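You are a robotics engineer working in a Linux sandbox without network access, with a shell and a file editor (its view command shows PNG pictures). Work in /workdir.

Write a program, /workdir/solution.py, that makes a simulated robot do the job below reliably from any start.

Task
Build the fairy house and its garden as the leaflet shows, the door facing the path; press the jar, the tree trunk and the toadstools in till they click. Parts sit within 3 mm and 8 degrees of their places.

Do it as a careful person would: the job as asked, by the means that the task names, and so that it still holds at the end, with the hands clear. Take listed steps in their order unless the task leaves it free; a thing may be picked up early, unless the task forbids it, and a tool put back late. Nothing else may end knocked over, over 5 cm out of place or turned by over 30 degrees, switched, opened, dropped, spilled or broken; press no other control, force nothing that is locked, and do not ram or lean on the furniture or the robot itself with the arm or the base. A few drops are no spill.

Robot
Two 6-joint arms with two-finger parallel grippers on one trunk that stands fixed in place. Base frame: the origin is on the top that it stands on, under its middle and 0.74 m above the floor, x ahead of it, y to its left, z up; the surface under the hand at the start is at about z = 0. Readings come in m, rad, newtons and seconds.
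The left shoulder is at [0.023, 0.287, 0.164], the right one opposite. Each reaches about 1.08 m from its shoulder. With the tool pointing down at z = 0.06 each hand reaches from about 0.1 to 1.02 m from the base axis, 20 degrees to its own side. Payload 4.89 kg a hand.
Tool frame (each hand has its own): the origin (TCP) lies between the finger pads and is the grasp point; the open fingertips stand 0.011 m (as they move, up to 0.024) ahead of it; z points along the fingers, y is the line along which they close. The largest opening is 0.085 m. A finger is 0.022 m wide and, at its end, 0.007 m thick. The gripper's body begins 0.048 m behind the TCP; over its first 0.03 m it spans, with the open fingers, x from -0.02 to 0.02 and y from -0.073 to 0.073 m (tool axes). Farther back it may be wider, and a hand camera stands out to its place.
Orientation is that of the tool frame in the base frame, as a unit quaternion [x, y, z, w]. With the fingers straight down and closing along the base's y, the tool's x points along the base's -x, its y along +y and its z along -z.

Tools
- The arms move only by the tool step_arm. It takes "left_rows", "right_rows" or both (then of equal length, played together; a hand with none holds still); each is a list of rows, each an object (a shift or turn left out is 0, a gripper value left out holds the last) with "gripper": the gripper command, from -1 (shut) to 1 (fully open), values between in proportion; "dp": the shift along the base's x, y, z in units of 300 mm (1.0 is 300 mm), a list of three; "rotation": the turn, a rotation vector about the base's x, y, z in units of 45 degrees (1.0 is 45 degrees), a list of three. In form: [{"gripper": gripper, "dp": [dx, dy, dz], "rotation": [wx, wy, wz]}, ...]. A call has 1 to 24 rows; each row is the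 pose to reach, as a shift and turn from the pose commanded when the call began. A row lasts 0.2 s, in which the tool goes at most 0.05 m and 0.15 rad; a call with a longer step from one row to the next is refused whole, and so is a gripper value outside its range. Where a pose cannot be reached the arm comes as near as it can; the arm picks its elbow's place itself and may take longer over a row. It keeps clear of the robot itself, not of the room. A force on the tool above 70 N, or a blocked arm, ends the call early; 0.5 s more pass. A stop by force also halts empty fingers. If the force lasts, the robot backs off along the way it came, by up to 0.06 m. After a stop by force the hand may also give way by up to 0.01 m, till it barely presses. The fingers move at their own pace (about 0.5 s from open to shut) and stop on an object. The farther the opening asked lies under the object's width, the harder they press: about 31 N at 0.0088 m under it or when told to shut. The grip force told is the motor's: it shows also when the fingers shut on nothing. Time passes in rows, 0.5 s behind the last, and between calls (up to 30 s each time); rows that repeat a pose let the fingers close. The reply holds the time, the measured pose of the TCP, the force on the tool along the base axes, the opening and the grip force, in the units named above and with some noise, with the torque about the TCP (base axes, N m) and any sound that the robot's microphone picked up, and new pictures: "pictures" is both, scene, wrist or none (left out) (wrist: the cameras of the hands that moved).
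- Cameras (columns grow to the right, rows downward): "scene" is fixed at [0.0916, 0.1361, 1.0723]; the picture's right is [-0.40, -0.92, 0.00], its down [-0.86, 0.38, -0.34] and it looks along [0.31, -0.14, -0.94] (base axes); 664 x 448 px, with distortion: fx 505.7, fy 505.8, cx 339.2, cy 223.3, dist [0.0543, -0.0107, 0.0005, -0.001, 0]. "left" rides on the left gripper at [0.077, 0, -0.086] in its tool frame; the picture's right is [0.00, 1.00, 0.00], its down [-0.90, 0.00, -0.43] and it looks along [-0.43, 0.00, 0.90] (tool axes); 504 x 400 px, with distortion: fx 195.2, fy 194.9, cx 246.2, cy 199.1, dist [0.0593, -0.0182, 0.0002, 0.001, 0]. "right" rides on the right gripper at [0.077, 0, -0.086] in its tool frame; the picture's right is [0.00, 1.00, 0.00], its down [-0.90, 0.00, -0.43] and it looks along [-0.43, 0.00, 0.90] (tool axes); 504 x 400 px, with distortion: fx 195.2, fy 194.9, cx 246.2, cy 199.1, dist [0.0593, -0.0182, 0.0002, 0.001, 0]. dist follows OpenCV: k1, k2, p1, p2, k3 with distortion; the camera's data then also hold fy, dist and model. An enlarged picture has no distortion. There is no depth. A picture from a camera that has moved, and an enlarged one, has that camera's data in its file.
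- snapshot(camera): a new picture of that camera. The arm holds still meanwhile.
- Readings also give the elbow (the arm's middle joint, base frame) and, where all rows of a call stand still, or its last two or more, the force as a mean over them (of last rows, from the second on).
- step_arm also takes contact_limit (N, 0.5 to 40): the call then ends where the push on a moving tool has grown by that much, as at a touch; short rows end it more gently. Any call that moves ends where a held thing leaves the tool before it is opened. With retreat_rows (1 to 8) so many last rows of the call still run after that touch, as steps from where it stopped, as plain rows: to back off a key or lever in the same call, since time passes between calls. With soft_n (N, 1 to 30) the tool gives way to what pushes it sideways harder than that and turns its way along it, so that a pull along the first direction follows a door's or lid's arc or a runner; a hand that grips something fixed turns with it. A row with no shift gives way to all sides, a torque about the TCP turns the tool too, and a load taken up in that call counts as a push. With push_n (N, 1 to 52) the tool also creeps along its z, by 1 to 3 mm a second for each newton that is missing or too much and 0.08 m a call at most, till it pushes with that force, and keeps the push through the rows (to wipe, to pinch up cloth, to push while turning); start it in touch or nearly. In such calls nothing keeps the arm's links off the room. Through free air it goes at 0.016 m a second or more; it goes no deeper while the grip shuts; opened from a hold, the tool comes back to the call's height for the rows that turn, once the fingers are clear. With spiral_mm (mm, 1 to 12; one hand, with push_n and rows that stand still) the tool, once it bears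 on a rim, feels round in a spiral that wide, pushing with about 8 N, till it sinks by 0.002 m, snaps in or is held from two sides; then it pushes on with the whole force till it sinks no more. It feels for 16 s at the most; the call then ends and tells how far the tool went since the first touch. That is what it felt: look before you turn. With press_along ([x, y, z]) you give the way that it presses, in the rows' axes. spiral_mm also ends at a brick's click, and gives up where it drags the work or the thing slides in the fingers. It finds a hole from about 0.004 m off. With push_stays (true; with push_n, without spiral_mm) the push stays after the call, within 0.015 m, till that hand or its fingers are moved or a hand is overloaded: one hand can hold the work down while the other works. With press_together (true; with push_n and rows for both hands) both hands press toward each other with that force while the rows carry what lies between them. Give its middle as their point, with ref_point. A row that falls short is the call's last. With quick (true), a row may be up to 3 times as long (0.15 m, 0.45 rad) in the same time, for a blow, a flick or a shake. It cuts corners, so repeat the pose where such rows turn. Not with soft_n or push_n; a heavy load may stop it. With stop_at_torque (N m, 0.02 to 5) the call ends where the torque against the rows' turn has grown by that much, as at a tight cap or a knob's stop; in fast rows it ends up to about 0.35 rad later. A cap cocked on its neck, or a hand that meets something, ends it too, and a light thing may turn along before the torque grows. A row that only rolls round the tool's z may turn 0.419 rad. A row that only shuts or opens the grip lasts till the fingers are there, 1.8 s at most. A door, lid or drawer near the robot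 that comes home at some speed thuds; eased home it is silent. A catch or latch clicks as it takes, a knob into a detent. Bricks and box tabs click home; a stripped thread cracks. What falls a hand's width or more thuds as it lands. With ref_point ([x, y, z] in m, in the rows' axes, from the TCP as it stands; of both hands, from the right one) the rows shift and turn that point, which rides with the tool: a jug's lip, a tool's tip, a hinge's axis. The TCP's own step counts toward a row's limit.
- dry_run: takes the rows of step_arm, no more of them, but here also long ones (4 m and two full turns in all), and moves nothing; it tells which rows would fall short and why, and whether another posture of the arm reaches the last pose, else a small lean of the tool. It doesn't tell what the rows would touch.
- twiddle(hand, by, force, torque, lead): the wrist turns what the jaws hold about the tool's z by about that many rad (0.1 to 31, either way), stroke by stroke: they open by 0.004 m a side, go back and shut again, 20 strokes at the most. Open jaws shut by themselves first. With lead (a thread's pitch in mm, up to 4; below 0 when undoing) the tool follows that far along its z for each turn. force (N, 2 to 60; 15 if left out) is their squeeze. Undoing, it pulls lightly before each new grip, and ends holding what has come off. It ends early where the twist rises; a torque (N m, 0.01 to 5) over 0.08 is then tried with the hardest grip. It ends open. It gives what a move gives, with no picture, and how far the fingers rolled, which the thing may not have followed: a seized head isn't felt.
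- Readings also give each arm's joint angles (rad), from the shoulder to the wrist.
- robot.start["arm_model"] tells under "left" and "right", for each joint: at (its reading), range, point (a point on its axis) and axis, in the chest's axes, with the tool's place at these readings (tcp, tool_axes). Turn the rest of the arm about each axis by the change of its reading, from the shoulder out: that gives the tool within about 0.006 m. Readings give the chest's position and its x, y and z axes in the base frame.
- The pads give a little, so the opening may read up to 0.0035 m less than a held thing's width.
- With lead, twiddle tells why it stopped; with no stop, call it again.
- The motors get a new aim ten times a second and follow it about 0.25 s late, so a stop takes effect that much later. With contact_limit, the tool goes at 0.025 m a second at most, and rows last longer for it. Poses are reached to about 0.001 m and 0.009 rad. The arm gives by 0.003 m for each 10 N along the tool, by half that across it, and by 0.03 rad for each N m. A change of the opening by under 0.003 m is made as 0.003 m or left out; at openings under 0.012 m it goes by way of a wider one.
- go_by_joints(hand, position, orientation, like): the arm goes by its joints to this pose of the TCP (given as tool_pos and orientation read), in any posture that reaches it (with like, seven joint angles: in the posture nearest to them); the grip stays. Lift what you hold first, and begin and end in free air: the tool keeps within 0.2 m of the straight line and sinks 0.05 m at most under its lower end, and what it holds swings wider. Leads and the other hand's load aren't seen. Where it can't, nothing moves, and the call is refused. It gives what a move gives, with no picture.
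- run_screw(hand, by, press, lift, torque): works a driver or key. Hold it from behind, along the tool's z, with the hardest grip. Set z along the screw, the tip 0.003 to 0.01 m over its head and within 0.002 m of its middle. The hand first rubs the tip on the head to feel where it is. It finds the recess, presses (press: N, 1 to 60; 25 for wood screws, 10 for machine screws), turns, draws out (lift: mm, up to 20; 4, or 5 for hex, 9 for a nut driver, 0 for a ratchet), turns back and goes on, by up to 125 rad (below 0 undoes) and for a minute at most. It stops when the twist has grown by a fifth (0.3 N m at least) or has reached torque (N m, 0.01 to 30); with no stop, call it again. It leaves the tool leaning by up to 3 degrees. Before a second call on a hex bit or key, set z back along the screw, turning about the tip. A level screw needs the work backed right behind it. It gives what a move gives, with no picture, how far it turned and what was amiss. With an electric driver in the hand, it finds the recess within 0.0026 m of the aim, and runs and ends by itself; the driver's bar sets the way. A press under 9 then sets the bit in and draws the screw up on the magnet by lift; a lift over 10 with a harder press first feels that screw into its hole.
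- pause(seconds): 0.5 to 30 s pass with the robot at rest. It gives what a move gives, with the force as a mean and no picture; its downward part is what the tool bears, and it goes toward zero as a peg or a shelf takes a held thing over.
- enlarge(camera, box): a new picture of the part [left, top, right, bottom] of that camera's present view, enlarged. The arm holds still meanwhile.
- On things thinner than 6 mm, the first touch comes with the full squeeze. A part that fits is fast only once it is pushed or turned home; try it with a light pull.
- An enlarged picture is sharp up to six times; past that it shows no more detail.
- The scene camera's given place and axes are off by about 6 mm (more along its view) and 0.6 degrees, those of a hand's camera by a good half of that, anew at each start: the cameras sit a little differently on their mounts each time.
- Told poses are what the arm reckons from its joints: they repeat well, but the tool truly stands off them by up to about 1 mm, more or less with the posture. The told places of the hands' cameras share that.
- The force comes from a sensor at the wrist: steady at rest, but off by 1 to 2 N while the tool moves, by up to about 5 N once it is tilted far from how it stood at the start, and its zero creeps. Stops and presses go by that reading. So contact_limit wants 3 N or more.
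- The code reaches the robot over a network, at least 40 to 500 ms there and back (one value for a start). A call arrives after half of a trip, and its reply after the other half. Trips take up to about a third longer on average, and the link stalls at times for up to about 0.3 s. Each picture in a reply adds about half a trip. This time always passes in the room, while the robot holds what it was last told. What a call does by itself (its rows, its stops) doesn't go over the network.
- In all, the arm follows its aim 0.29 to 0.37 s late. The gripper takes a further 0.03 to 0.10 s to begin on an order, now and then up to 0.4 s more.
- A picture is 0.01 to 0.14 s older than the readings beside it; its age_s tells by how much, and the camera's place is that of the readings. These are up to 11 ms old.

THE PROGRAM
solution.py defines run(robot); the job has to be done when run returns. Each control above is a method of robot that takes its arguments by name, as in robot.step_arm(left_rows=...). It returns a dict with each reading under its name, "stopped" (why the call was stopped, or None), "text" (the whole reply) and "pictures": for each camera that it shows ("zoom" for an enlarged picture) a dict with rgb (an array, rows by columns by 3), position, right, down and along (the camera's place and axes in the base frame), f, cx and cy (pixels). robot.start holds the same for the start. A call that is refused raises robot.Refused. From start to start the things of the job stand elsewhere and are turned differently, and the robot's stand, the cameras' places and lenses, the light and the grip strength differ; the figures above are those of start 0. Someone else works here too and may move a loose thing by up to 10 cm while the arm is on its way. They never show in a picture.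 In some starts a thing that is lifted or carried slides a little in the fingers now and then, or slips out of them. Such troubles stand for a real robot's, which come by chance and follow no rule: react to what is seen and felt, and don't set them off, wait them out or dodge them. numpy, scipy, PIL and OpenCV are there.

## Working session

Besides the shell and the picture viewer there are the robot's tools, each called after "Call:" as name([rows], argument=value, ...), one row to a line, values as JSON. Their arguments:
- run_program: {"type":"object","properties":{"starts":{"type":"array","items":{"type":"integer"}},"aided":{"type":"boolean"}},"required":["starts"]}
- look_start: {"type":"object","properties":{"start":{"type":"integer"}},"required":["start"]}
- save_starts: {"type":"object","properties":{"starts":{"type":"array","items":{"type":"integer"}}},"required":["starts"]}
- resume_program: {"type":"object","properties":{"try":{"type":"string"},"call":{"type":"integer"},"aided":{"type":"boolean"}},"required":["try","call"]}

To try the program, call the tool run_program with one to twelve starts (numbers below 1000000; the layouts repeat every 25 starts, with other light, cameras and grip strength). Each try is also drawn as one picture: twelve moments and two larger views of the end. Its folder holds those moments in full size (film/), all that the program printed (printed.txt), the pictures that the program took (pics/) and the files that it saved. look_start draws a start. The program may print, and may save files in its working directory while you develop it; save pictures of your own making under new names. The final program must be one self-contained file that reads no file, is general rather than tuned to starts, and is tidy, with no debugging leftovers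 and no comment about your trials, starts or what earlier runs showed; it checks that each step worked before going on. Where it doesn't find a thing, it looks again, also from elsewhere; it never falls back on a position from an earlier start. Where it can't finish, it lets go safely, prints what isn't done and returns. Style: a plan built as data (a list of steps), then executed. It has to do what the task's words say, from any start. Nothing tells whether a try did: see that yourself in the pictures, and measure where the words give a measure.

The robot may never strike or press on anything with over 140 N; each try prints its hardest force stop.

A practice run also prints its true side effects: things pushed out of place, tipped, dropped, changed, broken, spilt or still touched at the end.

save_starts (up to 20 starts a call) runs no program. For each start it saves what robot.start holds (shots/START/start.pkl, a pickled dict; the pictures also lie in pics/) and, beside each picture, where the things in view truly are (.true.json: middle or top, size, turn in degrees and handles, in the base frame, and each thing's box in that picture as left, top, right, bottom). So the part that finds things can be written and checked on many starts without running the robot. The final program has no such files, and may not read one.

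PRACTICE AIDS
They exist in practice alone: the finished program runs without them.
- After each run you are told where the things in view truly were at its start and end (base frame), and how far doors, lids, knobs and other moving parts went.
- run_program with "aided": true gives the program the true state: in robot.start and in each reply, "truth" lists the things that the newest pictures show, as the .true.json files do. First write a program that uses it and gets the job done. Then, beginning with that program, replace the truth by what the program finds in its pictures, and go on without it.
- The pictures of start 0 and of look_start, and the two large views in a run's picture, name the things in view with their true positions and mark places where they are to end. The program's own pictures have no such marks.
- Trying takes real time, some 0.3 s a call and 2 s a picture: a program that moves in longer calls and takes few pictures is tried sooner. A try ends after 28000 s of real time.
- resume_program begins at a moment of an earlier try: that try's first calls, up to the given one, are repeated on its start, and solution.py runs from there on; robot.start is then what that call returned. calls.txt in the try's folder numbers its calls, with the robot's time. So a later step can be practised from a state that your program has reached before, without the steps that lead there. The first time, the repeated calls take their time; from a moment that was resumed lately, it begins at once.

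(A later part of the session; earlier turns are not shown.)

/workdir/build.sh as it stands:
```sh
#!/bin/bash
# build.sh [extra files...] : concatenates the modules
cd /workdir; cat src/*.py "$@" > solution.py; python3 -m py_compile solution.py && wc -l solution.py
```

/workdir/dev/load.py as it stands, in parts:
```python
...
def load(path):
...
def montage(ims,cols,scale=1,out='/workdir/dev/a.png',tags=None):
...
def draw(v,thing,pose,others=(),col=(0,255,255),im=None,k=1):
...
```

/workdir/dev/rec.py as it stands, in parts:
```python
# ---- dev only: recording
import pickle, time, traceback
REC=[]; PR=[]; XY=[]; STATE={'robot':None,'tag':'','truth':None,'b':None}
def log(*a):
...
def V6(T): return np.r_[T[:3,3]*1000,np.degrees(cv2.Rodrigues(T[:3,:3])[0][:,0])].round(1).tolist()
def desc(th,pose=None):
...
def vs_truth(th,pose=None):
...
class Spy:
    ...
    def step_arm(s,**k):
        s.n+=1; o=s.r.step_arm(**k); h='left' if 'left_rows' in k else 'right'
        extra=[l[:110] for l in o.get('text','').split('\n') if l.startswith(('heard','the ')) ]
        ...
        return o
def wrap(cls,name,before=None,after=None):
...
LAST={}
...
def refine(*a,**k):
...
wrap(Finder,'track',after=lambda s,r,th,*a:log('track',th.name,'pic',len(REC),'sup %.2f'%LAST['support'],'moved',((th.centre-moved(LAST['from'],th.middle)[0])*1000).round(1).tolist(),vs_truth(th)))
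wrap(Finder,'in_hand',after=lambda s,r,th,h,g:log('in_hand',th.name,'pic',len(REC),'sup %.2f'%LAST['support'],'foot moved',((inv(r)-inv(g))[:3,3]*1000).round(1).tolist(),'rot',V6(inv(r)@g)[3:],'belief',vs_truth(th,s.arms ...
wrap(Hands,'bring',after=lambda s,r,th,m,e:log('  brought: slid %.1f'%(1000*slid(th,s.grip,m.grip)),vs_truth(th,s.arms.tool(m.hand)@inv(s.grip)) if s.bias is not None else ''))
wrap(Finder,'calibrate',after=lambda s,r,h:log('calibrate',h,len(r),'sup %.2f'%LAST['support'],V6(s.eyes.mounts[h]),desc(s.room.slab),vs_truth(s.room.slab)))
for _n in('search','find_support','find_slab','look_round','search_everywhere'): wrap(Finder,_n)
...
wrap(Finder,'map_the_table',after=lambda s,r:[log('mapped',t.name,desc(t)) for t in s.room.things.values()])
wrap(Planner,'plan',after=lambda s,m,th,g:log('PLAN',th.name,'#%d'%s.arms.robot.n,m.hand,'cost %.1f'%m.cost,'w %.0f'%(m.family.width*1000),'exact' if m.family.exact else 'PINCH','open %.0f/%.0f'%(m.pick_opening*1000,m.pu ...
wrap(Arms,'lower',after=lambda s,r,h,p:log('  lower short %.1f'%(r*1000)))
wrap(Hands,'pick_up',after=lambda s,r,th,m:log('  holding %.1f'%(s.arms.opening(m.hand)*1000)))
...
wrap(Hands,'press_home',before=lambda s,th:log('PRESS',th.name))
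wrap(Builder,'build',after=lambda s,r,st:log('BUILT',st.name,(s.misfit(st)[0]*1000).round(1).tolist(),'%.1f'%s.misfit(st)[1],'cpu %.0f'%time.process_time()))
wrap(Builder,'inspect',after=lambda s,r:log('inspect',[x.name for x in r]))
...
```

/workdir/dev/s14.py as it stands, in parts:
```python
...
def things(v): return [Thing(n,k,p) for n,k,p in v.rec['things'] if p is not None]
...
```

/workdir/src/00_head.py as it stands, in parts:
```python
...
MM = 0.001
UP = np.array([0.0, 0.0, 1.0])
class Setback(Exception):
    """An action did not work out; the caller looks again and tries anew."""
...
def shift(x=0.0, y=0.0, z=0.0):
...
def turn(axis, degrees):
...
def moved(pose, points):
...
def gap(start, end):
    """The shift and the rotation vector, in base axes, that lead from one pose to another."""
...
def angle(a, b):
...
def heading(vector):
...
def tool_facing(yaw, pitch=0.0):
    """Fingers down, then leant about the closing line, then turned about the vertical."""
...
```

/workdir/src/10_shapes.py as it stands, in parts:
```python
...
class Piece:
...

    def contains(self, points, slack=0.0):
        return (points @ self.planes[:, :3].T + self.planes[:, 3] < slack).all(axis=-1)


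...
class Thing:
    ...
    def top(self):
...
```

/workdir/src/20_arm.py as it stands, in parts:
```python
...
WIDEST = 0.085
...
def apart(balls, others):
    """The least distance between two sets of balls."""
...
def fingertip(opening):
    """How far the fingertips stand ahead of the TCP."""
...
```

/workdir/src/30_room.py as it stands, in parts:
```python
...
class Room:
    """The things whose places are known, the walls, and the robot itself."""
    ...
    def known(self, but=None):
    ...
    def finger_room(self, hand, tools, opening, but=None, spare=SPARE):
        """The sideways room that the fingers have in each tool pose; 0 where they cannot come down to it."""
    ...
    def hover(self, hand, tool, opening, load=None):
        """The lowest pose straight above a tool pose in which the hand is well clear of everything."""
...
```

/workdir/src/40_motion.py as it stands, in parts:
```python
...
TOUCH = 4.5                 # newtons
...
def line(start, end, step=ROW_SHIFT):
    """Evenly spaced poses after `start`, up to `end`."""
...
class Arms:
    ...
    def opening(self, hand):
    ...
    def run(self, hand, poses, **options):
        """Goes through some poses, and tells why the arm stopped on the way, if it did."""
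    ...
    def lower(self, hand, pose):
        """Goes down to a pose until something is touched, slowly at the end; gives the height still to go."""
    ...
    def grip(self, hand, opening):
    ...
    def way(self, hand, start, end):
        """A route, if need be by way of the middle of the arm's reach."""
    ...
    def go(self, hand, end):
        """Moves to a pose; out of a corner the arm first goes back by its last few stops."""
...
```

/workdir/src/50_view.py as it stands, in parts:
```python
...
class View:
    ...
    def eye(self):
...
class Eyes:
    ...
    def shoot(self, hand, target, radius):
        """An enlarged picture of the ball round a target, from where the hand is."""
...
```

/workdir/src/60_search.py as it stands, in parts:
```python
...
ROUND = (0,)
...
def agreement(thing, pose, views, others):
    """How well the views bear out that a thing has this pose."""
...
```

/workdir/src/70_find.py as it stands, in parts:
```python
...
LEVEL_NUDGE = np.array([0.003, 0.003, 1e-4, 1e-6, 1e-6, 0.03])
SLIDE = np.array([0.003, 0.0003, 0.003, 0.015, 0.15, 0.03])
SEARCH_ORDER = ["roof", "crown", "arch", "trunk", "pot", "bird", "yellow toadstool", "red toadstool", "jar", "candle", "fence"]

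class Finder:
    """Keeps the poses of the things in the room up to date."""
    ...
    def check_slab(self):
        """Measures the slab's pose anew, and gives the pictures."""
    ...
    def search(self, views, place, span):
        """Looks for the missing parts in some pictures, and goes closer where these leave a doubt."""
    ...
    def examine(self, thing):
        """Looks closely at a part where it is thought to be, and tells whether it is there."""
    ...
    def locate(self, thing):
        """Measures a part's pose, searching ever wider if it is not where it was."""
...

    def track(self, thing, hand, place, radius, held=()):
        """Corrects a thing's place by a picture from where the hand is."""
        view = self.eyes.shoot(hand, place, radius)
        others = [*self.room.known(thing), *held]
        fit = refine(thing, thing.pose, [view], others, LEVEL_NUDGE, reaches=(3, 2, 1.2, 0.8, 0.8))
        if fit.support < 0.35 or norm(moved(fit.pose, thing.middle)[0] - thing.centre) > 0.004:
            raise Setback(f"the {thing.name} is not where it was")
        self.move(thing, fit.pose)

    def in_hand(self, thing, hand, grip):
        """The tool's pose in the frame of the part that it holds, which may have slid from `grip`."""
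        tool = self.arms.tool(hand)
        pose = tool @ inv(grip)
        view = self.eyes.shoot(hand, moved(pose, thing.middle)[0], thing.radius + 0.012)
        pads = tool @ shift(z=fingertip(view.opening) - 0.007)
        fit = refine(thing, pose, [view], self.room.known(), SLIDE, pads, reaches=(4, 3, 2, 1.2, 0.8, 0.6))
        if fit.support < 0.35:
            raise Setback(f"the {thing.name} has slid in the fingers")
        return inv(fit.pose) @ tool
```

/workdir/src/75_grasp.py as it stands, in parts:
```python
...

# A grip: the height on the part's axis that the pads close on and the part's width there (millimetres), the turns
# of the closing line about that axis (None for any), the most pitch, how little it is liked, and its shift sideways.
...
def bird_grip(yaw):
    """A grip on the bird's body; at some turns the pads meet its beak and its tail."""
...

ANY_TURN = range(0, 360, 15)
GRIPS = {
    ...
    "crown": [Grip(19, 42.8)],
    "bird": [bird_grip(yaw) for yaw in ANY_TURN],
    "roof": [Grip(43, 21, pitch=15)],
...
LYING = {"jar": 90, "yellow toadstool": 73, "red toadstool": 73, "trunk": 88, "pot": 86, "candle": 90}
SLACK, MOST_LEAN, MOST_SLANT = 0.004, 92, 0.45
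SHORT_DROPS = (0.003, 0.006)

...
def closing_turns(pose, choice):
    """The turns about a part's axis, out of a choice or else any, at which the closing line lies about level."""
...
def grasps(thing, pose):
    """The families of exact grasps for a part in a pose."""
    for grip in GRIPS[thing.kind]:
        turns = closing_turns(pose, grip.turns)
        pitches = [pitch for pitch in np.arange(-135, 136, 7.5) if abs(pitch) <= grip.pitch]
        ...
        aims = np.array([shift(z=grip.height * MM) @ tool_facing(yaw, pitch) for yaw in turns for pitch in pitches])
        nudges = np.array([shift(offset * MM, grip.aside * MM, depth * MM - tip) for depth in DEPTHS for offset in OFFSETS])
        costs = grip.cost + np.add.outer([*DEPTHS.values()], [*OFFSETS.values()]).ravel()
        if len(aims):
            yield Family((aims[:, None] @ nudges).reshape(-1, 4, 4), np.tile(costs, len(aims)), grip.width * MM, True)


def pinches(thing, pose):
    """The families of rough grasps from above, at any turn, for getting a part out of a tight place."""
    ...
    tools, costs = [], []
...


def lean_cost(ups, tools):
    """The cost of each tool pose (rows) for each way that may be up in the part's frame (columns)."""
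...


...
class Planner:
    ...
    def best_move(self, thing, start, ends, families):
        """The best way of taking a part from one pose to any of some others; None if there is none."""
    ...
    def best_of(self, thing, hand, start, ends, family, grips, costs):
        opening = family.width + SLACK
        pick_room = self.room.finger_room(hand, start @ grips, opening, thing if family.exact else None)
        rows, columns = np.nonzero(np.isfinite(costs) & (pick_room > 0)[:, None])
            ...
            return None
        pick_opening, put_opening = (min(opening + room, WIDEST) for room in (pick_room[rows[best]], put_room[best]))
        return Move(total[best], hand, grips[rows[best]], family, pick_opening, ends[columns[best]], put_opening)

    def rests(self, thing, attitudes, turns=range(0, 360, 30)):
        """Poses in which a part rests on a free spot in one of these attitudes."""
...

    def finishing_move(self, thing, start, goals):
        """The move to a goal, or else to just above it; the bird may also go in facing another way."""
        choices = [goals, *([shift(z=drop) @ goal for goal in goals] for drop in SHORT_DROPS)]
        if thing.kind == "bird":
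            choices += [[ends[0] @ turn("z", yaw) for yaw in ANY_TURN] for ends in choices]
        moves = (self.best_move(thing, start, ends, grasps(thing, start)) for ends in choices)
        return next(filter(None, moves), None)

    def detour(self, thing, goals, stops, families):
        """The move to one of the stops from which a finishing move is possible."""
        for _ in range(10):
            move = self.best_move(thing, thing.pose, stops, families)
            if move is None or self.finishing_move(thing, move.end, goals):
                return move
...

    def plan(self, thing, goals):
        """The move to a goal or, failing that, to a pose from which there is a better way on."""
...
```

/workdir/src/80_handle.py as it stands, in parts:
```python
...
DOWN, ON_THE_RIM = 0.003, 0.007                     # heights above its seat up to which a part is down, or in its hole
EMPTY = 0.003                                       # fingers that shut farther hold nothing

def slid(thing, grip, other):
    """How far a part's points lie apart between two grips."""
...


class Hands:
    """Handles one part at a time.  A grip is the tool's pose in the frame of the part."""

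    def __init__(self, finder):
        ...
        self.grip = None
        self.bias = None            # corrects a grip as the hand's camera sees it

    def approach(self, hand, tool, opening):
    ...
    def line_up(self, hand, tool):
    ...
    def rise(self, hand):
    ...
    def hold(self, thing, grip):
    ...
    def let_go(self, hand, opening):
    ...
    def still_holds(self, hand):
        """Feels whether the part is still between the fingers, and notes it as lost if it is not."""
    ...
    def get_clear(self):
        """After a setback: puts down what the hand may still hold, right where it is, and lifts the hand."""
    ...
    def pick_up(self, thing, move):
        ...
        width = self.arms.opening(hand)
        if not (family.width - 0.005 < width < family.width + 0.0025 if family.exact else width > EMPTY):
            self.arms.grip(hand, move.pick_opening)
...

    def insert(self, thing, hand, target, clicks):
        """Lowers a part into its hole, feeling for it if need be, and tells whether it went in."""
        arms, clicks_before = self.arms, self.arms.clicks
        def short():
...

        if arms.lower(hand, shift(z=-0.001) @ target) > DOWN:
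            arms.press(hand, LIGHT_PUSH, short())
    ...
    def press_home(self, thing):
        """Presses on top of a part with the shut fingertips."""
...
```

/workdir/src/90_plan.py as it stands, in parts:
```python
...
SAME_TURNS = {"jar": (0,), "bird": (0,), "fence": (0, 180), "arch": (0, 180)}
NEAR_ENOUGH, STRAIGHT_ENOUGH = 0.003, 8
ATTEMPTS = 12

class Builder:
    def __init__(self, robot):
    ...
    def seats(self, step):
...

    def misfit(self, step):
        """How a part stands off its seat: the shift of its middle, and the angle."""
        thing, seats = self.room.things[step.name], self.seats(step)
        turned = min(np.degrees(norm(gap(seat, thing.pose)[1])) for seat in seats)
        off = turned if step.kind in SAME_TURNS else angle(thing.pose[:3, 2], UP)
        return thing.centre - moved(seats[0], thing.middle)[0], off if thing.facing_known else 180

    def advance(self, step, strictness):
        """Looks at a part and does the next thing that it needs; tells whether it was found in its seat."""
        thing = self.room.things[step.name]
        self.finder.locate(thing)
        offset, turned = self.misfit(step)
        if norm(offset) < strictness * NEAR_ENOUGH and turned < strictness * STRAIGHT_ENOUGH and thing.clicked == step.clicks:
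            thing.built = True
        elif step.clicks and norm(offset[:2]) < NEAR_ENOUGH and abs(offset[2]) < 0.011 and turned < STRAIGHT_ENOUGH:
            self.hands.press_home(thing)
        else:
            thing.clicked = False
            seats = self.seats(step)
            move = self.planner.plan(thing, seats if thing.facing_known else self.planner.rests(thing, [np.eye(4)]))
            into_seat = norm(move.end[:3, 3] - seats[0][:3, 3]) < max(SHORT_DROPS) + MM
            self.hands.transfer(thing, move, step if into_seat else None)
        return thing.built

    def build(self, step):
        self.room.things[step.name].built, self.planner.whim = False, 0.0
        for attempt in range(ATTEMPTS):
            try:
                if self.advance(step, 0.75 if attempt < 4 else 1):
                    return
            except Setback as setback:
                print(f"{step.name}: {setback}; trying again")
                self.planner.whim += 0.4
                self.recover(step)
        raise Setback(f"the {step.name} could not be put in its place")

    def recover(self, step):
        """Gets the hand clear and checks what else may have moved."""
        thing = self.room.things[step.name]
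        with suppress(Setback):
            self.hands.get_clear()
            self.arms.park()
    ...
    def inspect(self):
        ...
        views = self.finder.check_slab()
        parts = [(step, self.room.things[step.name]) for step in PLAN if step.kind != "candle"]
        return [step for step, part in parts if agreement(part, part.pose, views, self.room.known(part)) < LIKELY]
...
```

```bash
cd /workdir; cat > dev/stat_track.py <<'E'
import re,sys,glob,numpy as np
for pat in sys.argv[1:]:
  rows={}
  for f in sorted(glob.glob(f'runs/{pat}/log.txt')):
    for l in open(f):
        m=re.search(r'track (.*) pic (\d+) sup ([\d.]+) moved (\[.*?\]) \| err (\[.*?\])',l)
        if m:
            mv,er=eval(m[4]),eval(m[5]); k=m[1].split()[-1]
            rows.setdefault(k,[]).append((float(m[3]),np.hypot(*mv[:2]),np.hypot(*er[:2]),np.hypot(*(np.array(er)-mv)[:2])))
            if np.hypot(*mv[:2])>2.0: print(f[5:16],l.strip()[:110])
  for k,r in rows.items():
    r=np.array(r); print(k,len(r),'sup',np.percentile(r[:,0],[0,50]).round(2),'moved',np.percentile(r[:,1],[50,90,100]).round(1),'err after',np.percentile(r[:,2],[50,90,100]).round(1),'before',np.percentile(r[:,3],[50,90,100]).round(1))
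E
python3 dev/stat_track.py '015_start*'; grep -h check_slab runs/015_start*/log.txt | sed 's/.*| err//' | cut -c1-22 | sort | uniq -c | sort -rn | head -12 | tr '\n' ' '
```

```text
015_start0/ 524.0 track slab pic 81 sup 0.59 moved [0.2, -3.0, -0.0] | err [0.1, -1.2, -0.2] true tilt 0 yaw -91.0
015_start0/ 931.8 track roof pic 159 sup 0.68 moved [-2.0, -1.0, -0.0] | err [-1.3, -1.1, 0.2] true tilt 0 yaw 35.0
015_start0/ 1019.2 track left side fence pic 170 sup 0.96 moved [-2.1, -0.7, -0.0] | err [0.3, 0.5, 2.8] true tilt 0 yaw 0
015_start13 547.0 track slab pic 93 sup 0.83 moved [0.1, -3.5, -0.0] | err [-0.7, -3.2, -0.1] true tilt 0 yaw 89.0
015_start13 665.0 track slab pic 107 sup 0.87 moved [0.7, 2.8, -0.0] | err [-0.0, -0.4, -0.1] true tilt 0 yaw 89.0
015_start13 1231.7 track tree crown pic 195 sup 0.63 moved [3.0, 1.5, 0.0] | err [-1.1, -1.6, 0.5] true tilt 3 yaw 31.0
candle 6 sup [0.9  0.99] moved [0.3 0.5 0.6] err after [0.7 0.9 0.9] before [0.6 0.8 0.9]
slab 57 sup [0.59 0.84] moved [0.6 1.6 3.5] err after [0.9 1.8 3.3] before [0.9 1.7 3.3]
jar 17 sup [0.53 0.67] moved [0.6 1.  1.4] err after [1.  1.4 1.6] before [0.8 1.7 1.9]
toadstool 30 sup [0.71 0.88] moved [0.6 1.1 1.8] err after [0.9 1.5 1.9] before [0.7 1.2 1.6]
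trunk 14 sup [0.86 0.93] moved [0.3 0.6 0.7] err after [0.7 1.1 1.4] before [0.7 0.9 1.1]
crown 31 sup [0.56 0.71] moved [0.4 1.2 3.4] err after [1.  1.6 1.9] before [1.  1.6 5.1]
bird 31 sup [0.71 0.89] moved [0.4 0.6 1.3] err after [0.7 1.2 2.3] before [0.6 1.3 1.6]
roof 8 sup [0.64 0.82] moved [0.5 1.7 2.2] err after [0.9 1.9 2.4] before [0.7 1.2 1.4]
pot 5 sup [0.97 0.99] moved [0.4 1.1 1.4] err after [0.6 1.3 1.4] before [0.6 1.  1.1]
fence 17 sup [0.96 0.99] moved [0.4 1.1 2.2] err after [0.7 1.2 1.8] before [0.7 1.6 2.7]
arch 4 sup [0.77 1.  ] moved [0.3 1.  1.3] err after [0.7 1.1 1.3] before [0.9 1.2 1.2]
      2  [1.2, 0.2, 0.0] true        2  [1.0, 0.3, 0.0] true        2  [1.0, 0.2, 0.0] true        2  [-0.9, 0.6, -0.1] tru       1  [1.2, 0.3, 0.0] true        1  [1.0, 0.9, 0.0] true        1  [1.0, 0.1, 0.0] true        1  [1.0, -0.1, 0.0] true       1  [0.9, 0.4, 0.0] true        1  [0.9, 0.2, 0.0] true        1  [0.8, 0.1, 0.0] true        1  [0.7, 0.0, -0.1] true 
```

```bash
cd /workdir; grep -B1 "PINCH" runs/01[45]_start*/log.txt dev/fk/*/log.txt | grep -v "^--" | grep -v bird | sed 's/log.txt//' | cut -c1-150 | head -24
```

```text
runs/015_start0/- 416.7 examine back red toadstool pic 66 0.72 [307.5, -150.6, 10.3] tilt 72 dir -14 yaw 75 True | err [0.5, 0.4, 0.3] true tilt 73 ya
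runs/015_start0/: 416.7 PLAN back red toadstool #230 right cost 2.1 w 46 PINCH open 54/60 lean 0/0 to [270.0, -75.0, 10.0] tilt 72 dir -14 yaw 75
runs/015_start13/- 307.0 examine front red toadstool pic 54 0.72 [436.5, -51.5, 10.2] tilt 70 dir 149 yaw -118 True | err [-0.5, 0.5, 0.2] true tilt 7
runs/015_start13/: 307.0 PLAN front red toadstool #178 right cost 1.4 w 46 PINCH open 56/60 lean 0/0 to [240.0, 54.2, 10.6] tilt 70 dir 149 yaw -118
runs/015_start13/- 366.5 examine front red toadstool pic 63 0.73 [444.8, -49.8, 11.5] tilt 72 dir 165 yaw -104 True | err [-0.2, 0.2, 1.5] true tilt 7
runs/015_start13/: 366.5 PLAN front red toadstool #207 right cost 2.4 w 46 PINCH open 56/60 lean 20/20 to [240.0, 54.6, 10.1] tilt 72 dir 165 yaw -104
runs/015_start13/- 418.8 examine front red toadstool pic 72 0.81 [460.2, -49.8, 10.4] tilt 71 dir 179 yaw -89 True | err [0.2, 0.2, 0.4] true tilt 72 
runs/015_start13/: 418.8 PLAN front red toadstool #234 right cost 2.5 w 46 PINCH open 54/60 lean 0/0 to [240.0, 54.6, 10.2] tilt 71 dir -121 yaw -29
runs/015_start2/- 417.7 examine back red toadstool pic 67 0.77 [400.8, -144.2, 9.5] tilt 72 dir -6 yaw 82 True | err [0.8, -0.2, -0.5] true tilt 73 ya
runs/015_start2/: 417.7 PLAN back red toadstool #233 right cost 2.7 w 46 PINCH open 54/60 lean 20/20 to [405.0, -90.0, 32.1] tilt 72 dir -6 yaw 82
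runs/015_start8/- 290.6 examine yellow toadstool pic 49 0.78 [399.8, -233.3, 10.0] tilt 71 dir -16 yaw 72 True | err [0.8, -0.3, 0.0] true tilt 73 yaw
runs/015_start8/: 290.6 PLAN yellow toadstool #157 right cost 1.7 w 46 PINCH open 56/60 lean 0/0 to [345.0, 60.7, 32.1] tilt 71 dir -16 yaw 72
runs/015_start8/- 381.4 examine front red toadstool pic 60 0.73 [495.6, -46.3, 9.8] tilt 72 dir 70 yaw 163 True | err [0.6, -0.3, -0.2] true tilt 73 y
runs/015_start8/: 381.4 PLAN front red toadstool #214 right cost 2.5 w 46 PINCH open 56/60 lean 0/0 to [405.0, -45.6, 28.2] tilt 72 dir 70 yaw 163
runs/015_start8/- 475.5 examine back red toadstool pic 72 0.45 [361.1, 16.7, 21.1] tilt 180 dir -88 yaw -2 True | err [0.1, -0.3, 0.1] true tilt 180 y
runs/015_start8/: 475.5 PLAN back red toadstool #271 right cost 1.8 w 30 PINCH open 40/44 lean 0/0 to [240.0, 119.7, 21.2] tilt 180 dir -88 yaw -2
runs/015_start8/- 524.3 examine back red toadstool pic 76 0.55 [239.8, 118.9, 20.6] tilt 180 dir -93 yaw 4 True | err [-0.2, -0.1, -0.4] true tilt 180
runs/015_start8/: 524.3 PLAN back red toadstool #292 left cost 0.7 w 30 PINCH open 44/44 lean 0/0 to [240.0, 149.7, 21.2] tilt 180 dir -93 yaw 4
runs/015_start9/- 259.7 examine jar pic 42 0.59 [485.3, 170.0, 29.7] tilt 90 dir -91 yaw -1 False | err [-0.7, -0.0, 0.7] true tilt 90 yaw -2.0
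runs/015_start9/: 259.7 PLAN jar #104 left cost 1.6 w 80 PINCH open 85/85 lean 0/0 to [510.0, 255.9, 29.1] tilt 90 dir -91 yaw -1
runs/015_start9/- 453.9 examine yellow toadstool pic 65 0.72 [451.0, -347.5, 10.3] tilt 72 dir 66 yaw 159 True | err [-0.0, -0.5, 0.3] true tilt 73 ya
runs/015_start9/: 453.9 PLAN yellow toadstool #205 right cost 1.5 w 46 PINCH open 56/60 lean 0/0 to [510.0, -419.2, 10.1] tilt 72 dir 66 yaw 159
dev/fk/0/- 297.6 examine back red toadstool pic 62 0.90 [307.8, -151.3, 10.6] tilt 70 dir -13 yaw 78 True | err [-0.1, 0.0, -0.2] true tilt 70 yaw 78
dev/fk/0/: 297.6 PLAN back red toadstool #196 right cost 2.4 w 46 PINCH open 56/60 lean 0/0 to [270.0, -76.6, 10.7] tilt 70 dir -13 yaw 78
```

```bash
cd /workdir; cp -r src /tmp/src_015; python3 - <<'E'
import re
def sub(path, old, new):
    s=open(path).read(); assert s.count(old)==1,(path,old[:60],s.count(old)); open(path,'w').write(s.replace(old,new))
def between(path, a, b, new):
    s=open(path).read(); i=s.index(a); j=s.index(b,i) if b else len(s); open(path,'w').write(s[:i]+new+s[j:])

# shapes
sub('src/10_shapes.py','''    def contains(self''','''    def wire(self, pitch):
        """Points along the edges, about a pitch apart."""
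        edges = np.unique(np.sort(ConvexHull(self.points).simplices[:, [0, 1, 1, 2, 2, 0]].reshape(-1, 2)), axis=0)
        points = np.vstack([np.linspace(a, b, int(norm(b - a) / pitch) + 2) for a, b in self.points[edges]])
        return points[np.unique(np.rint(1.5 * points / pitch), axis=0, return_index=True)[1]]

    def contains(self''')

# finder
between('src/70_find.py','    def track(self',None,'''    def track(self, thing, hand, place, radius, held=()):
        """Checks from where the hand is that a thing has not been moved, and corrects a part's place."""
        view = self.eyes.shoot(hand, place, radius)
        others = [*self.room.known(thing), *held]
        fit = refine(thing, thing.pose, [view], others, LEVEL_NUDGE, reaches=(3, 2, 1.2, 0.8, 0.8))
        if fit.support < 0.35 or norm(moved(fit.pose, thing.middle)[0] - thing.centre) > 0.004:
            raise Setback(f"the {thing.name} is not where it was")
        thing.pose = thing.pose if thing is self.room.slab else fit.pose

    def in_hand(self, thing, hand, grip, rolled):
        """The tool's pose in the frame of the part that it holds, which may have slid from `grip`.

        If the pads have `rolled` the part about its axis, the fit allows for that but the answer leaves it out.
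        """
        tool = self.arms.tool(hand)
        pose = tool @ inv(grip)
        view = self.eyes.shoot(hand, moved(pose, thing.middle)[0], thing.radius + 0.012)
        pads, others = tool @ shift(z=fingertip(view.opening) - 0.007), self.room.known()
        fits = [refine(thing, pose @ turn("z", roll), [view], others, TUMBLE if rolled else SLIDE, pads,
                       reaches=(4, 3, 2, 1.2, 0.8, 0.6)) for roll in (range(-80, 81, 20) if rolled else ROUND)]
        fit = max(fits, key=lambda fit: fit.support + agreement(thing, fit.pose, [view], others))
        if fit.support < 0.35:
            raise Setback(f"the {thing.name} has slid in the fingers")
        seen = inv(fit.pose) @ tool
        return turn("z", heading(grip[:3, 1]) - heading(seen[:3, 1])) @ seen


''')
sub('src/70_find.py','''SEARCH_ORDER =''','''TUMBLE = np.array([0.002, 0.0003, 0.004, 0.2, 0.2, 0.2])
SEARCH_ORDER =''')

# grasps
p='src/75_grasp.py'
between(p,'# A grip: the height','ANY_TURN =','''# A grip, in millimetres and degrees: the height on the part's axis that the pads close on, the part's width there,
# the turns of the closing line about that axis (None for any), the most pitch, how little the grip is liked, and
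# how much wider the fingers must open because they only roll the part into that grip.
Grip = namedtuple("Grip", "height width turns pitch cost wider", defaults=(None, 140, 0, 0))
''')
sub(p,'''    "bird": [bird_grip(yaw) for yaw in ANY_TURN],''','''    "bird": [Grip(18.3, 16.3, (90, 270)),
             Grip(18.3, 16.3, (45, 60, 120, 135, 225, 240, 300, 315), cost=1, wider=9),
             Grip(18.3, 16.3, (30, 150, 210, 330), cost=3, wider=12)],''')
between(p,'SHORT_DROPS =','Move =','''DROPS = {0: 0, 0.003: 1.5, 0.006: 4}                 # how far above its seat a part may be let go, and the cost
SHUT_TIP = fingertip(0.01)

# Tool poses in the part's frame, their costs, the width between the shut pads, and the extra opening needed.
Family = namedtuple("Family", "tools costs width wider")
''')
sub(p,'"""The families of exact grasps for a part in a pose."""','"""The families of grasps by which a part in a pose can be put into its seat."""')
sub(p,'grip.aside * MM','0')
sub(p,'grip.width * MM, True)','grip.width * MM, grip.wider * MM)')
between(p,'def pinches(','def lean_cost','''def contacts(points):
    """Where closing pads meet some points, given from between the fingertips; None unless they meet them squarely."""
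    x, y, z = points.T
    near, well_inside = (np.abs(x) < 0.0135) & (z < 0.001), (np.abs(x) < 0.008) & (z < -0.002) & (z > -0.033)
    if not well_inside.any() or np.ptp(y[near]) > np.ptp(y[well_inside]) + 0.0008:
        return None
    low, high = y[near].min(), y[near].max()
    a, b = (points[near & (np.abs(y - side) < 0.0004), ::2] for side in (low, high))
    askew = norm(np.maximum(np.maximum(a.min(axis=0) - b.max(axis=0), b.min(axis=0) - a.max(axis=0)), 0))
    return (low, high) if askew < 0.1 * (high - low) else None


def pinches(thing, pose):
    """The families of other grasps from above, for getting a part out of a tight place."""
    points = moved(pose, np.vstack([piece.wire(thing.radius / 20) for piece in thing.pieces if piece.faces is None]))
    sites = moved(pose, np.outer(np.linspace(0.3, 1.7, 7), thing.middle))
    found = {}
    for site, yaw, pitch in product(sites, ANY_TURN, (0, -20, 20, -38, 38)):
        lowest = points[:, 2].min() + 0.002 + 0.011 * abs(np.sin(np.radians(pitch)))
        depth = min(0.008, (site[2] - lowest) / np.cos(np.radians(pitch)))
        tips = shift(*site) @ tool_facing(heading(pose[:3, 2]) + yaw, pitch) @ shift(z=depth)
        if sides := contacts(moved(inv(tips), points)):
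            width = round(np.ptp(sides), 3)
            tool = inv(pose) @ tips @ shift(y=np.mean(sides), z=-fingertip(width))
            found.setdefault(width, []).append((tool, 1 + 60 * norm(np.cross(site - moved(pose, thing.middle)[0], tips[:3, 1]))))
    return [Family(*map(np.array, zip(*grips)), width, min(SLACK, WIDEST - SLACK - width))
            for width, grips in found.items() if 0.007 < width < WIDEST - SLACK]


''')
sub(p,"SHUT_TIP = fingertip(0.01)\n","")
sub(p,'''        opening = family.width + SLACK
        pick_room = self.room.finger_room(hand, start @ grips, opening, thing if family.exact else None)''','''        opening = family.width + SLACK
        pick_room = self.room.finger_room(hand, start @ grips, opening + family.wider, None if family.wider > SLACK - MM else thing)''')
sub(p,"(pick_room[rows[best]], put_room[best]))","(pick_room[rows[best]] + family.wider, put_room[best]))")
between(p,'    def finishing_move','    def detour','''    def finishing_move(self, thing, start, goals):
        """The best move to a goal or to just above it; a lying bird may first go in facing any way."""
        choices, best = {0: goals}, None
        if thing.kind == "bird" and start[2, 2] < 0.9:
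            choices[1.5] = [goals[0] @ turn("z", yaw) for yaw in ANY_TURN]
        for (cost, ends), (drop, drop_cost) in product(choices.items(), DROPS.items()):
            if best is None or cost + drop_cost + 1 < best.cost:
                move = self.best_move(thing, start, shift(z=drop) @ np.reshape(ends, (-1, 4, 4)), grasps(thing, start))
                if move and (best is None or move.cost + cost + drop_cost < best.cost):
                    best = move._replace(cost=move.cost + cost + drop_cost)
        return best

''')
between(p,'    def plan(self',None,'''    def aside(self, thing):
        """A move that puts a part on a free spot, lying as it does now."""
        stops = self.rests(thing, [thing.pose], range(0, 360, 60))
        return self.best_move(thing, thing.pose, stops, [*grasps(thing, thing.pose), *pinches(thing, thing.pose)])

    def plan(self, thing, goals):
        """The move to a goal or, failing that, to a pose from which there is a better way on; None if there is none."""
        if move := self.finishing_move(thing, thing.pose, goals):
            return move
        rolls = closing_turns(thing.pose, None) if thing.kind in LYING else ()
        lying = self.rests(thing, [turn("y", -LYING[thing.kind]) @ turn("z", -roll) for roll in rolls])
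        elsewhere = self.rests(thing, [thing.pose], range(0, 360, 60))
        return (self.detour(thing, goals, lying or elsewhere, list(grasps(thing, thing.pose)))
                or self.detour(thing, goals, elsewhere, pinches(thing, thing.pose)) or self.aside(thing))


''')

# hands
p='src/80_handle.py'
between(p,'def slid(','class Hands','')
sub(p,'''        self.bias = None            # corrects a grip as the hand's camera sees it\n''','')
between(p,'        if not (family.width - 0.005','    def insert','''        if not family.width - 0.005 < width < family.width + 0.0025:
            self.arms.grip(hand, move.pick_opening)
            raise Setback(f"the fingers closed to {width / MM:.0f} mm on the {thing.name}, which is not as planned")
        self.hold(thing, inv(thing.pose) @ self.arms.tool(hand))

    def transfer(self, thing, move, step=None):
        """Carries out a move.  `step` is the step of the plan, if the move ends in the part's seat."""
        hand, start = move.hand, thing.pose
        self.pick_up(thing, move)
        try:
            self.rise(hand)
            self.seat(thing, move, step) if step else self.set_down(thing, move, move.end)
        except Setback:
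            if self.still_holds(hand):
                self.set_down(thing, move, start)
                self.let_go(hand, move.pick_opening)
            raise
        self.let_go(hand, move.put_opening)

    def adjust(self, thing, move):
        """Carries out a small move without taking the part out of its hole."""
        change = move.end @ inv(thing.pose)
        self.pick_up(thing, move)
        here = self.arms.tool(move.hand)
        target = change @ here
        target[2, 3] = here[2, 3]
        self.arms.run(move.hand, line(here, target, MM), contact_limit=2 * TOUCH)
        self.let_go(move.hand, move.put_opening)

    def bring(self, thing, move, end):
        """Hovers with a part over a pose."""
        self.arms.go(move.hand, self.room.hover(move.hand, end @ self.grip, move.put_opening, self.arms.load))
        if self.arms.opening(move.hand) < EMPTY:
            raise Setback(f"the {thing.name} has slipped out of the fingers")

    def set_down(self, thing, move, end):
        self.bring(thing, move, end)
        self.line_up(move.hand, end @ self.grip)
        self.arms.lower(move.hand, shift(z=-0.001) @ end @ self.grip)

    def seat(self, thing, move, step):
        """Takes the part in the hand to its seat and puts it in.  A small slide in the fingers is at first left to the hole."""
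        hand, slab, host = move.hand, self.room.slab, self.room.things[step.host]
        end, rolled = move.end.copy(), move.family.wider > 0
        drop = (inv(slab.pose) @ end)[2, 3] - step.height * MM
        for small in (0 if rolled else max(0.0045, 0.15 * thing.radius), 0):
            self.bring(thing, move, end)
            seen = self.finder.in_hand(thing, hand, self.grip, rolled)
            if norm(gap(inv(seen), inv(self.grip))[0]) > small:
                self.hold(thing, seen)
                self.bring(thing, move, end)
            held = [replace(thing, pose=self.arms.tool(hand) @ inv(self.grip))]
            self.finder.track(host, hand, end[:3, 3], 0.09 if host is slab else host.radius + 0.015, held)
            end[:2, 3] = end[:2, 3] if host is slab else host.top[:2]
            target = end @ self.grip
            if not self.room.finger_room(hand, shift(z=0.006) @ target[None], move.family.width, spare=0)[0]:
                raise Setback(f"the {thing.name} has slid too far for its seat")
            self.line_up(hand, target)
            self.arms.lower(hand, shift(z=-0.001 - drop) @ target)
            if self.insert(thing, hand, target, step.clicks):
                return
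            self.rise(hand)
        raise Setback(f"the {thing.name} does not go into its seat")

''')
sub(p,'"""Lowers a part into its hole, feeling for it if need be, and tells whether it went in."""','"""Pushes a part into its hole, feeling for it if need be, and tells whether it went in."""')
sub(p,'        if arms.lower(hand, shift(z=-0.001) @ target) > DOWN:','        if short() > DOWN:')
E
grep -n "clicks_before" src/80_handle.py
```

```text
130:        arms, clicks_before = self.arms, self.arms.clicks
133:            return arms.above(hand, target) if arms.clicks == clicks_before else 0.0
141:        if clicks and arms.clicks == clicks_before and short() < ON_THE_RIM:
143:        thing.clicked = clicks and arms.clicks > clicks_before
```

```bash
cd /workdir; cat > dev/ed.py <<'E'
def sub(path, old, new):
    s=open(path).read(); assert s.count(old)==1,(path,old[:60],s.count(old)); open(path,'w').write(s.replace(old,new))
def between(path, a, b, new):
    s=open(path).read(); i=s.index(a); j=s.index(b,i) if b else len(s); open(path,'w').write(s[:i]+new+s[j:])
E
python3 - <<'E'
import sys; sys.path.insert(0,'dev')
from ed import *
p='src/80_handle.py'
sub(p,'''            self.arms.lower(hand, shift(z=-0.001 - drop) @ target)
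            if self.insert(thing, hand, target, step.clicks):''','''            if self.insert(thing, hand, target, drop, step.clicks):''')
sub(p,'def insert(self, thing, hand, target, clicks):','def insert(self, thing, hand, target, drop, clicks):')
sub(p,'"""Pushes a part into its hole,','"""Lowers a part into its hole,')
sub(p,'        if short() > DOWN:','        arms.lower(hand, shift(z=-0.001 - drop) @ target)\n        if short() > DOWN:')
sub('src/75_grasp.py','None if family.wider > SLACK - MM else thing','None if family.wider else thing')
p='src/90_plan.py'
between(p,'NEAR_ENOUGH,','class Builder','''HIDDEN_AT_THE_END = ("candle", "jar", "trunk")
NEAR_ENOUGH, STRAIGHT_ENOUGH = 0.003, 8
STRICTNESS = (0.7,) * 5 + (1,) * 7                  # for each attempt at a step, the share of these that is accepted
TROUBLES = (Setback, ValueError, IndexError, cv2.error)


''')
between(p,'    def misfit','    def recover','''    def misfit(self, step):
        """The seat that suits a part's turn best, the shift of the part's middle from it, and the angle."""
        thing = self.room.things[step.name]
        turned, seat = min(((np.degrees(norm(gap(seat, thing.pose)[1])), seat) for seat in self.seats(step)),
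                           key=lambda pair: pair[0])
        if step.kind not in SAME_TURNS or thing.clicked and not thing.facing_known:
            turned = angle(thing.pose[:3, 2], UP)
        elif not thing.facing_known:
            turned = 180
        return seat, thing.centre - moved(seat, thing.middle)[0], turned

    def sits_well(self, step, strictness):
        _, offset, turned = self.misfit(step)
        return norm(offset) < strictness * NEAR_ENOUGH and turned < strictness * STRAIGHT_ENOUGH

    def advance(self, step, strictness):
        """Looks at a part and does the next thing that it needs; tells whether it was found in its seat."""
        thing = self.room.things[step.name]
        self.finder.locate(thing)
        if not self.sits_well(step, strictness) and norm(self.misfit(step)[1]) < 0.008:
            self.finder.check_slab()
        seat, offset, turned = self.misfit(step)
        over_its_hole = norm(offset[:2]) < 0.008 and turned < 25 and thing.pose[2, 2] > 0.98
        if self.sits_well(step, strictness) and thing.clicked == step.clicks:
            thing.built = True
        elif over_its_hole and step.clicks and (offset[2] > 0.0015 or not thing.clicked) and offset[2] < 0.009:
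            self.hands.press_home(thing)
        elif over_its_hole and abs(offset[2]) < 0.0015 and (move := self.planner.finishing_move(thing, thing.pose, [seat])):
            self.hands.adjust(thing, move)
        else:
            self.carry(step, thing)
        return thing.built

    def carry(self, step, thing):
        """Takes a part to its seat or to a better place to start from, or else makes room round it."""
        thing.clicked, seats = False, self.seats(step)
        if move := self.planner.plan(thing, seats if thing.facing_known else self.planner.rests(thing, [np.eye(4)])):
            into_seat = norm(move.end[:3, 3] - seats[0][:3, 3]) < max(DROPS) + MM
            return self.hands.transfer(thing, move, step if into_seat else None)
        loose = [other for other in self.room.known(thing) if other in self.room.parts and not other.built]
        for other in sorted(loose, key=lambda other: norm(other.centre - thing.centre) - other.radius)[:2]:
            if self.finder.examine(other) and (move := self.planner.aside(other)):
                return self.hands.transfer(other, move)
        raise Setback(f"the fingers cannot get at the {thing.name}")

    def build(self, step):
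        self.room.things[step.name].built, self.planner.whim = False, 0.0
        for strictness in STRICTNESS:
            try:
                if self.advance(step, strictness):
                    return
            except TROUBLES as trouble:
                print(f"{step.name}: {trouble}; trying again")
                self.planner.whim += 0.4
                self.recover(step)
        raise Setback(f"the {step.name} could not be put in its place")

''')
sub(p,'''        with suppress(Setback):
            self.hands.get_clear()''','''        with suppress(*TROUBLES):
            self.hands.get_clear()''')
sub(p,'            except Setback:\n                if not attempts','            except TROUBLES:\n                if not attempts')
sub(p,'if step.kind != "candle"]','if step.kind not in HIDDEN_AT_THE_END]')
sub(p,'''    except Setback as setback:
        print(f"Stopped: {setback}.''','''    except TROUBLES as trouble:
        print(f"Stopped: {trouble}.''')
sub(p,'''    with suppress(Setback):
        builder.hands''','''    with suppress(*TROUBLES):
        builder.hands''')
p='dev/rec.py'
between(p,"wrap(Finder,'in_hand'","wrap(Finder,'calibrate'",'''wrap(Finder,'in_hand',after=lambda s,r,th,h,g,ro:log('in_hand',th.name,'pic',len(REC),'sup %.2f'%LAST['support'],'foot moved',((s.arms.tool(h)@inv(r)-s.arms.tool(h)@inv(g))[:3,3]*1000).round(1).tolist(),'rot %.0f'%norm(V6(inv(r)@g)[3:]),'belief',vs_truth(th,s.arms.tool(h)@inv(g)).split('true')[0],'seen',vs_truth(th,s.arms.tool(h)@inv(r))))
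''')
between(p,"wrap(Planner,'plan'","wrap(Arms,'lower'",'''def _plan(name):
    return lambda s,th,m,*a:log(name,th.name,'#%d'%s.arms.robot.n,m.hand,'cost %.1f'%m.cost,'w %.0f+%.0f'%(m.family.width*1000,m.family.wider*1000),'open %.0f/%.0f'%(m.pick_opening*1000,m.put_opening*1000),'lean %.0f/%.0f'%tuple(angle((p@m.grip)[:3,2],-UP) for p in(th.pose,m.end)),'to',desc(th,m.end),'SEAT' if a and a[0] else '')
wrap(Hands,'transfer',before=_plan('PLAN')); wrap(Hands,'adjust',before=_plan('ADJUST'))
_rc=Builder.recover
def _recover(self,step):
    if sys.exc_info()[0] is not Setback: log(traceback.format_exc())
    _rc(self,step)
Builder.recover=_recover
''')
sub(p,"import pickle, time","import sys, pickle, time")
sub(p,"(s.misfit(st)[0]*1000).round(1).tolist(),'%.1f'%s.misfit(st)[1]","(s.misfit(st)[1]*1000).round(1).tolist(),'%.1f'%s.misfit(st)[2]")
sub(p,"        s.n+=1; o=s.r.step_arm(**k);","        if STATE['b'].arms.reading['t']>2300: raise TimeoutError\n        s.n+=1; o=s.r.step_arm(**k);")
E
./build.sh dev/rec.py
cat > dev/s18.py <<'E'
from load import *
ims=[];tags=[]
for run,pairs in (('015_start2',[(96,97),(111,112)]),('015_start13',[(122,123),(169,170),(180,181),(193,194)])):
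    V,truth=load('/workdir/runs/'+run)
    for a,b in pairs:
        print(run,[ (i,V[i-1].tag) for i in (a-1,a,b)])
        first,v=V[a-1],V[b-1]
        things=[Thing(n,k,p) for n,k,p in v.rec['things']]; room=Room(things); bird=room.things['bird']
        before=[p for n,k,p in V[a-2].rec['things'] if n=='bird'][0]
        grip=inv(before)@first.tool
        class E: 
            shoot=staticmethod(lambda *a:v)
            class arms: tool=staticmethod(lambda h:v.tool)
        E.room=room; f=Finder.__new__(Finder); f.eyes=E; f.arms=E.arms; f.room=room
        STATE['truth']=v.truth
        class B:
            class arms: reading={'t':0}
        import solution; STATE['b']=B; solution.LOG=sys.stdout
        try: seen=f.in_hand(bird,v.hand,grip,True)
        except Setback: continue
        t=[t for t in v.truth if 'bird' in t['name']]
        print('   open %.1f'%(v.opening*1000),'seen',desc(bird,v.tool@inv(seen)),'| planned',desc(bird,v.tool@inv(grip)))
        ims.append(draw(v,bird,v.tool@inv(seen),room.known())); tags.append(run+' %d'%b)
montage(ims,3,0.7,tags=tags)
E
cd dev; python3 s18.py 2>&1 | cut -c1-220
```

```text
1943 solution.py
015_start2 [(95, 'track bird'), (96, 'in_hand bird'), (97, 'in_hand bird')]
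   0.0 in_hand bird pic 0 sup 0.75 foot moved [2.2, 5.6, -2.4] rot 8 belief | err [3.2, -8.6, 0.6]  seen | err [3.6, -4.4, -1.9] true tilt 10 yaw -179.0
   open 15.9 seen [400.6, 89.6, 134.1] tilt 8 dir -142 yaw -90 | planned [400.2, 85.4, 136.6] tilt 0 dir -79 yaw -90
015_start2 [(110, 'track bird'), (111, 'in_hand bird'), (112, 'in_hand bird')]
   0.0 in_hand bird pic 0 sup 0.46 foot moved [3.0, 0.9, 0.5] rot 9 belief | err [-1.5, -3.9, -1.5]  seen | err [0.1, -0.8, -1.2] true tilt 9 yaw -33.0
   open 15.9 seen [401.1, 89.2, 135.8] tilt 9 dir 122 yaw -60 | planned [399.5, 86.1, 135.5] tilt 0 dir 74 yaw -60
015_start13 [(121, 'track bird'), (122, 'in_hand bird'), (123, 'in_hand bird')]
   0.0 in_hand bird pic 0 sup 0.69 foot moved [0.8, -0.3, -1.4] rot 1 belief | err [-0.8, -0.5, 1.5]  seen | err [0.1, -1.2, 0.1] true tilt 1 yaw 83.0
   open 24.3 seen [392.1, 12.8, 134.1] tilt 1 dir -76 yaw 89 | planned [391.2, 13.5, 135.5] tilt 0 dir -45 yaw 89
015_start13 [(168, 'track bird'), (169, 'in_hand bird'), (170, 'in_hand bird')]
   0.0 in_hand bird pic 0 sup 0.67 foot moved [-1.3, -5.6, -0.2] rot 1 belief | err [2.3, 4.9, 1.3]  seen | err [0.8, -0.7, 1.1] true tilt 3 yaw 151.0
   open 15.6 seen [388.8, 9.3, 136.1] tilt 0 dir -157 yaw 119 | planned [390.3, 14.9, 136.3] tilt 0 dir 8 yaw 119
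015_start13 [(179, 'track bird'), (180, 'in_hand bird'), (181, 'in_hand bird')]
   0.0 in_hand bird pic 0 sup 0.89 foot moved [-3.6, 0.0, 3.1] rot 5 belief | err [4.2, 3.3, -2.7]  seen | err [0.6, 1.8, 0.4] true tilt 4 yaw 142.0
   open 15.6 seen [386.6, 12.8, 140.4] tilt 5 dir -91 yaw 89 | planned [390.2, 14.3, 137.3] tilt 0 dir 17 yaw 89
015_start13 [(192, 'track bird'), (193, 'in_hand bird'), (194, 'in_hand bird')]
   0.0 in_hand bird pic 0 sup 0.50 foot moved [2.4, -3.6, -0.5] rot 6 belief | err [-1.9, 5.9, -1.7]  seen | err [-0.9, 3.3, -2.0] true tilt 10 yaw -171.0
   open 16.0 seen [392.1, 15.3, 136.0] tilt 4 dir -126 yaw -136 | planned [391.1, 17.9, 136.3] tilt 7 dir -71 yaw -136
```

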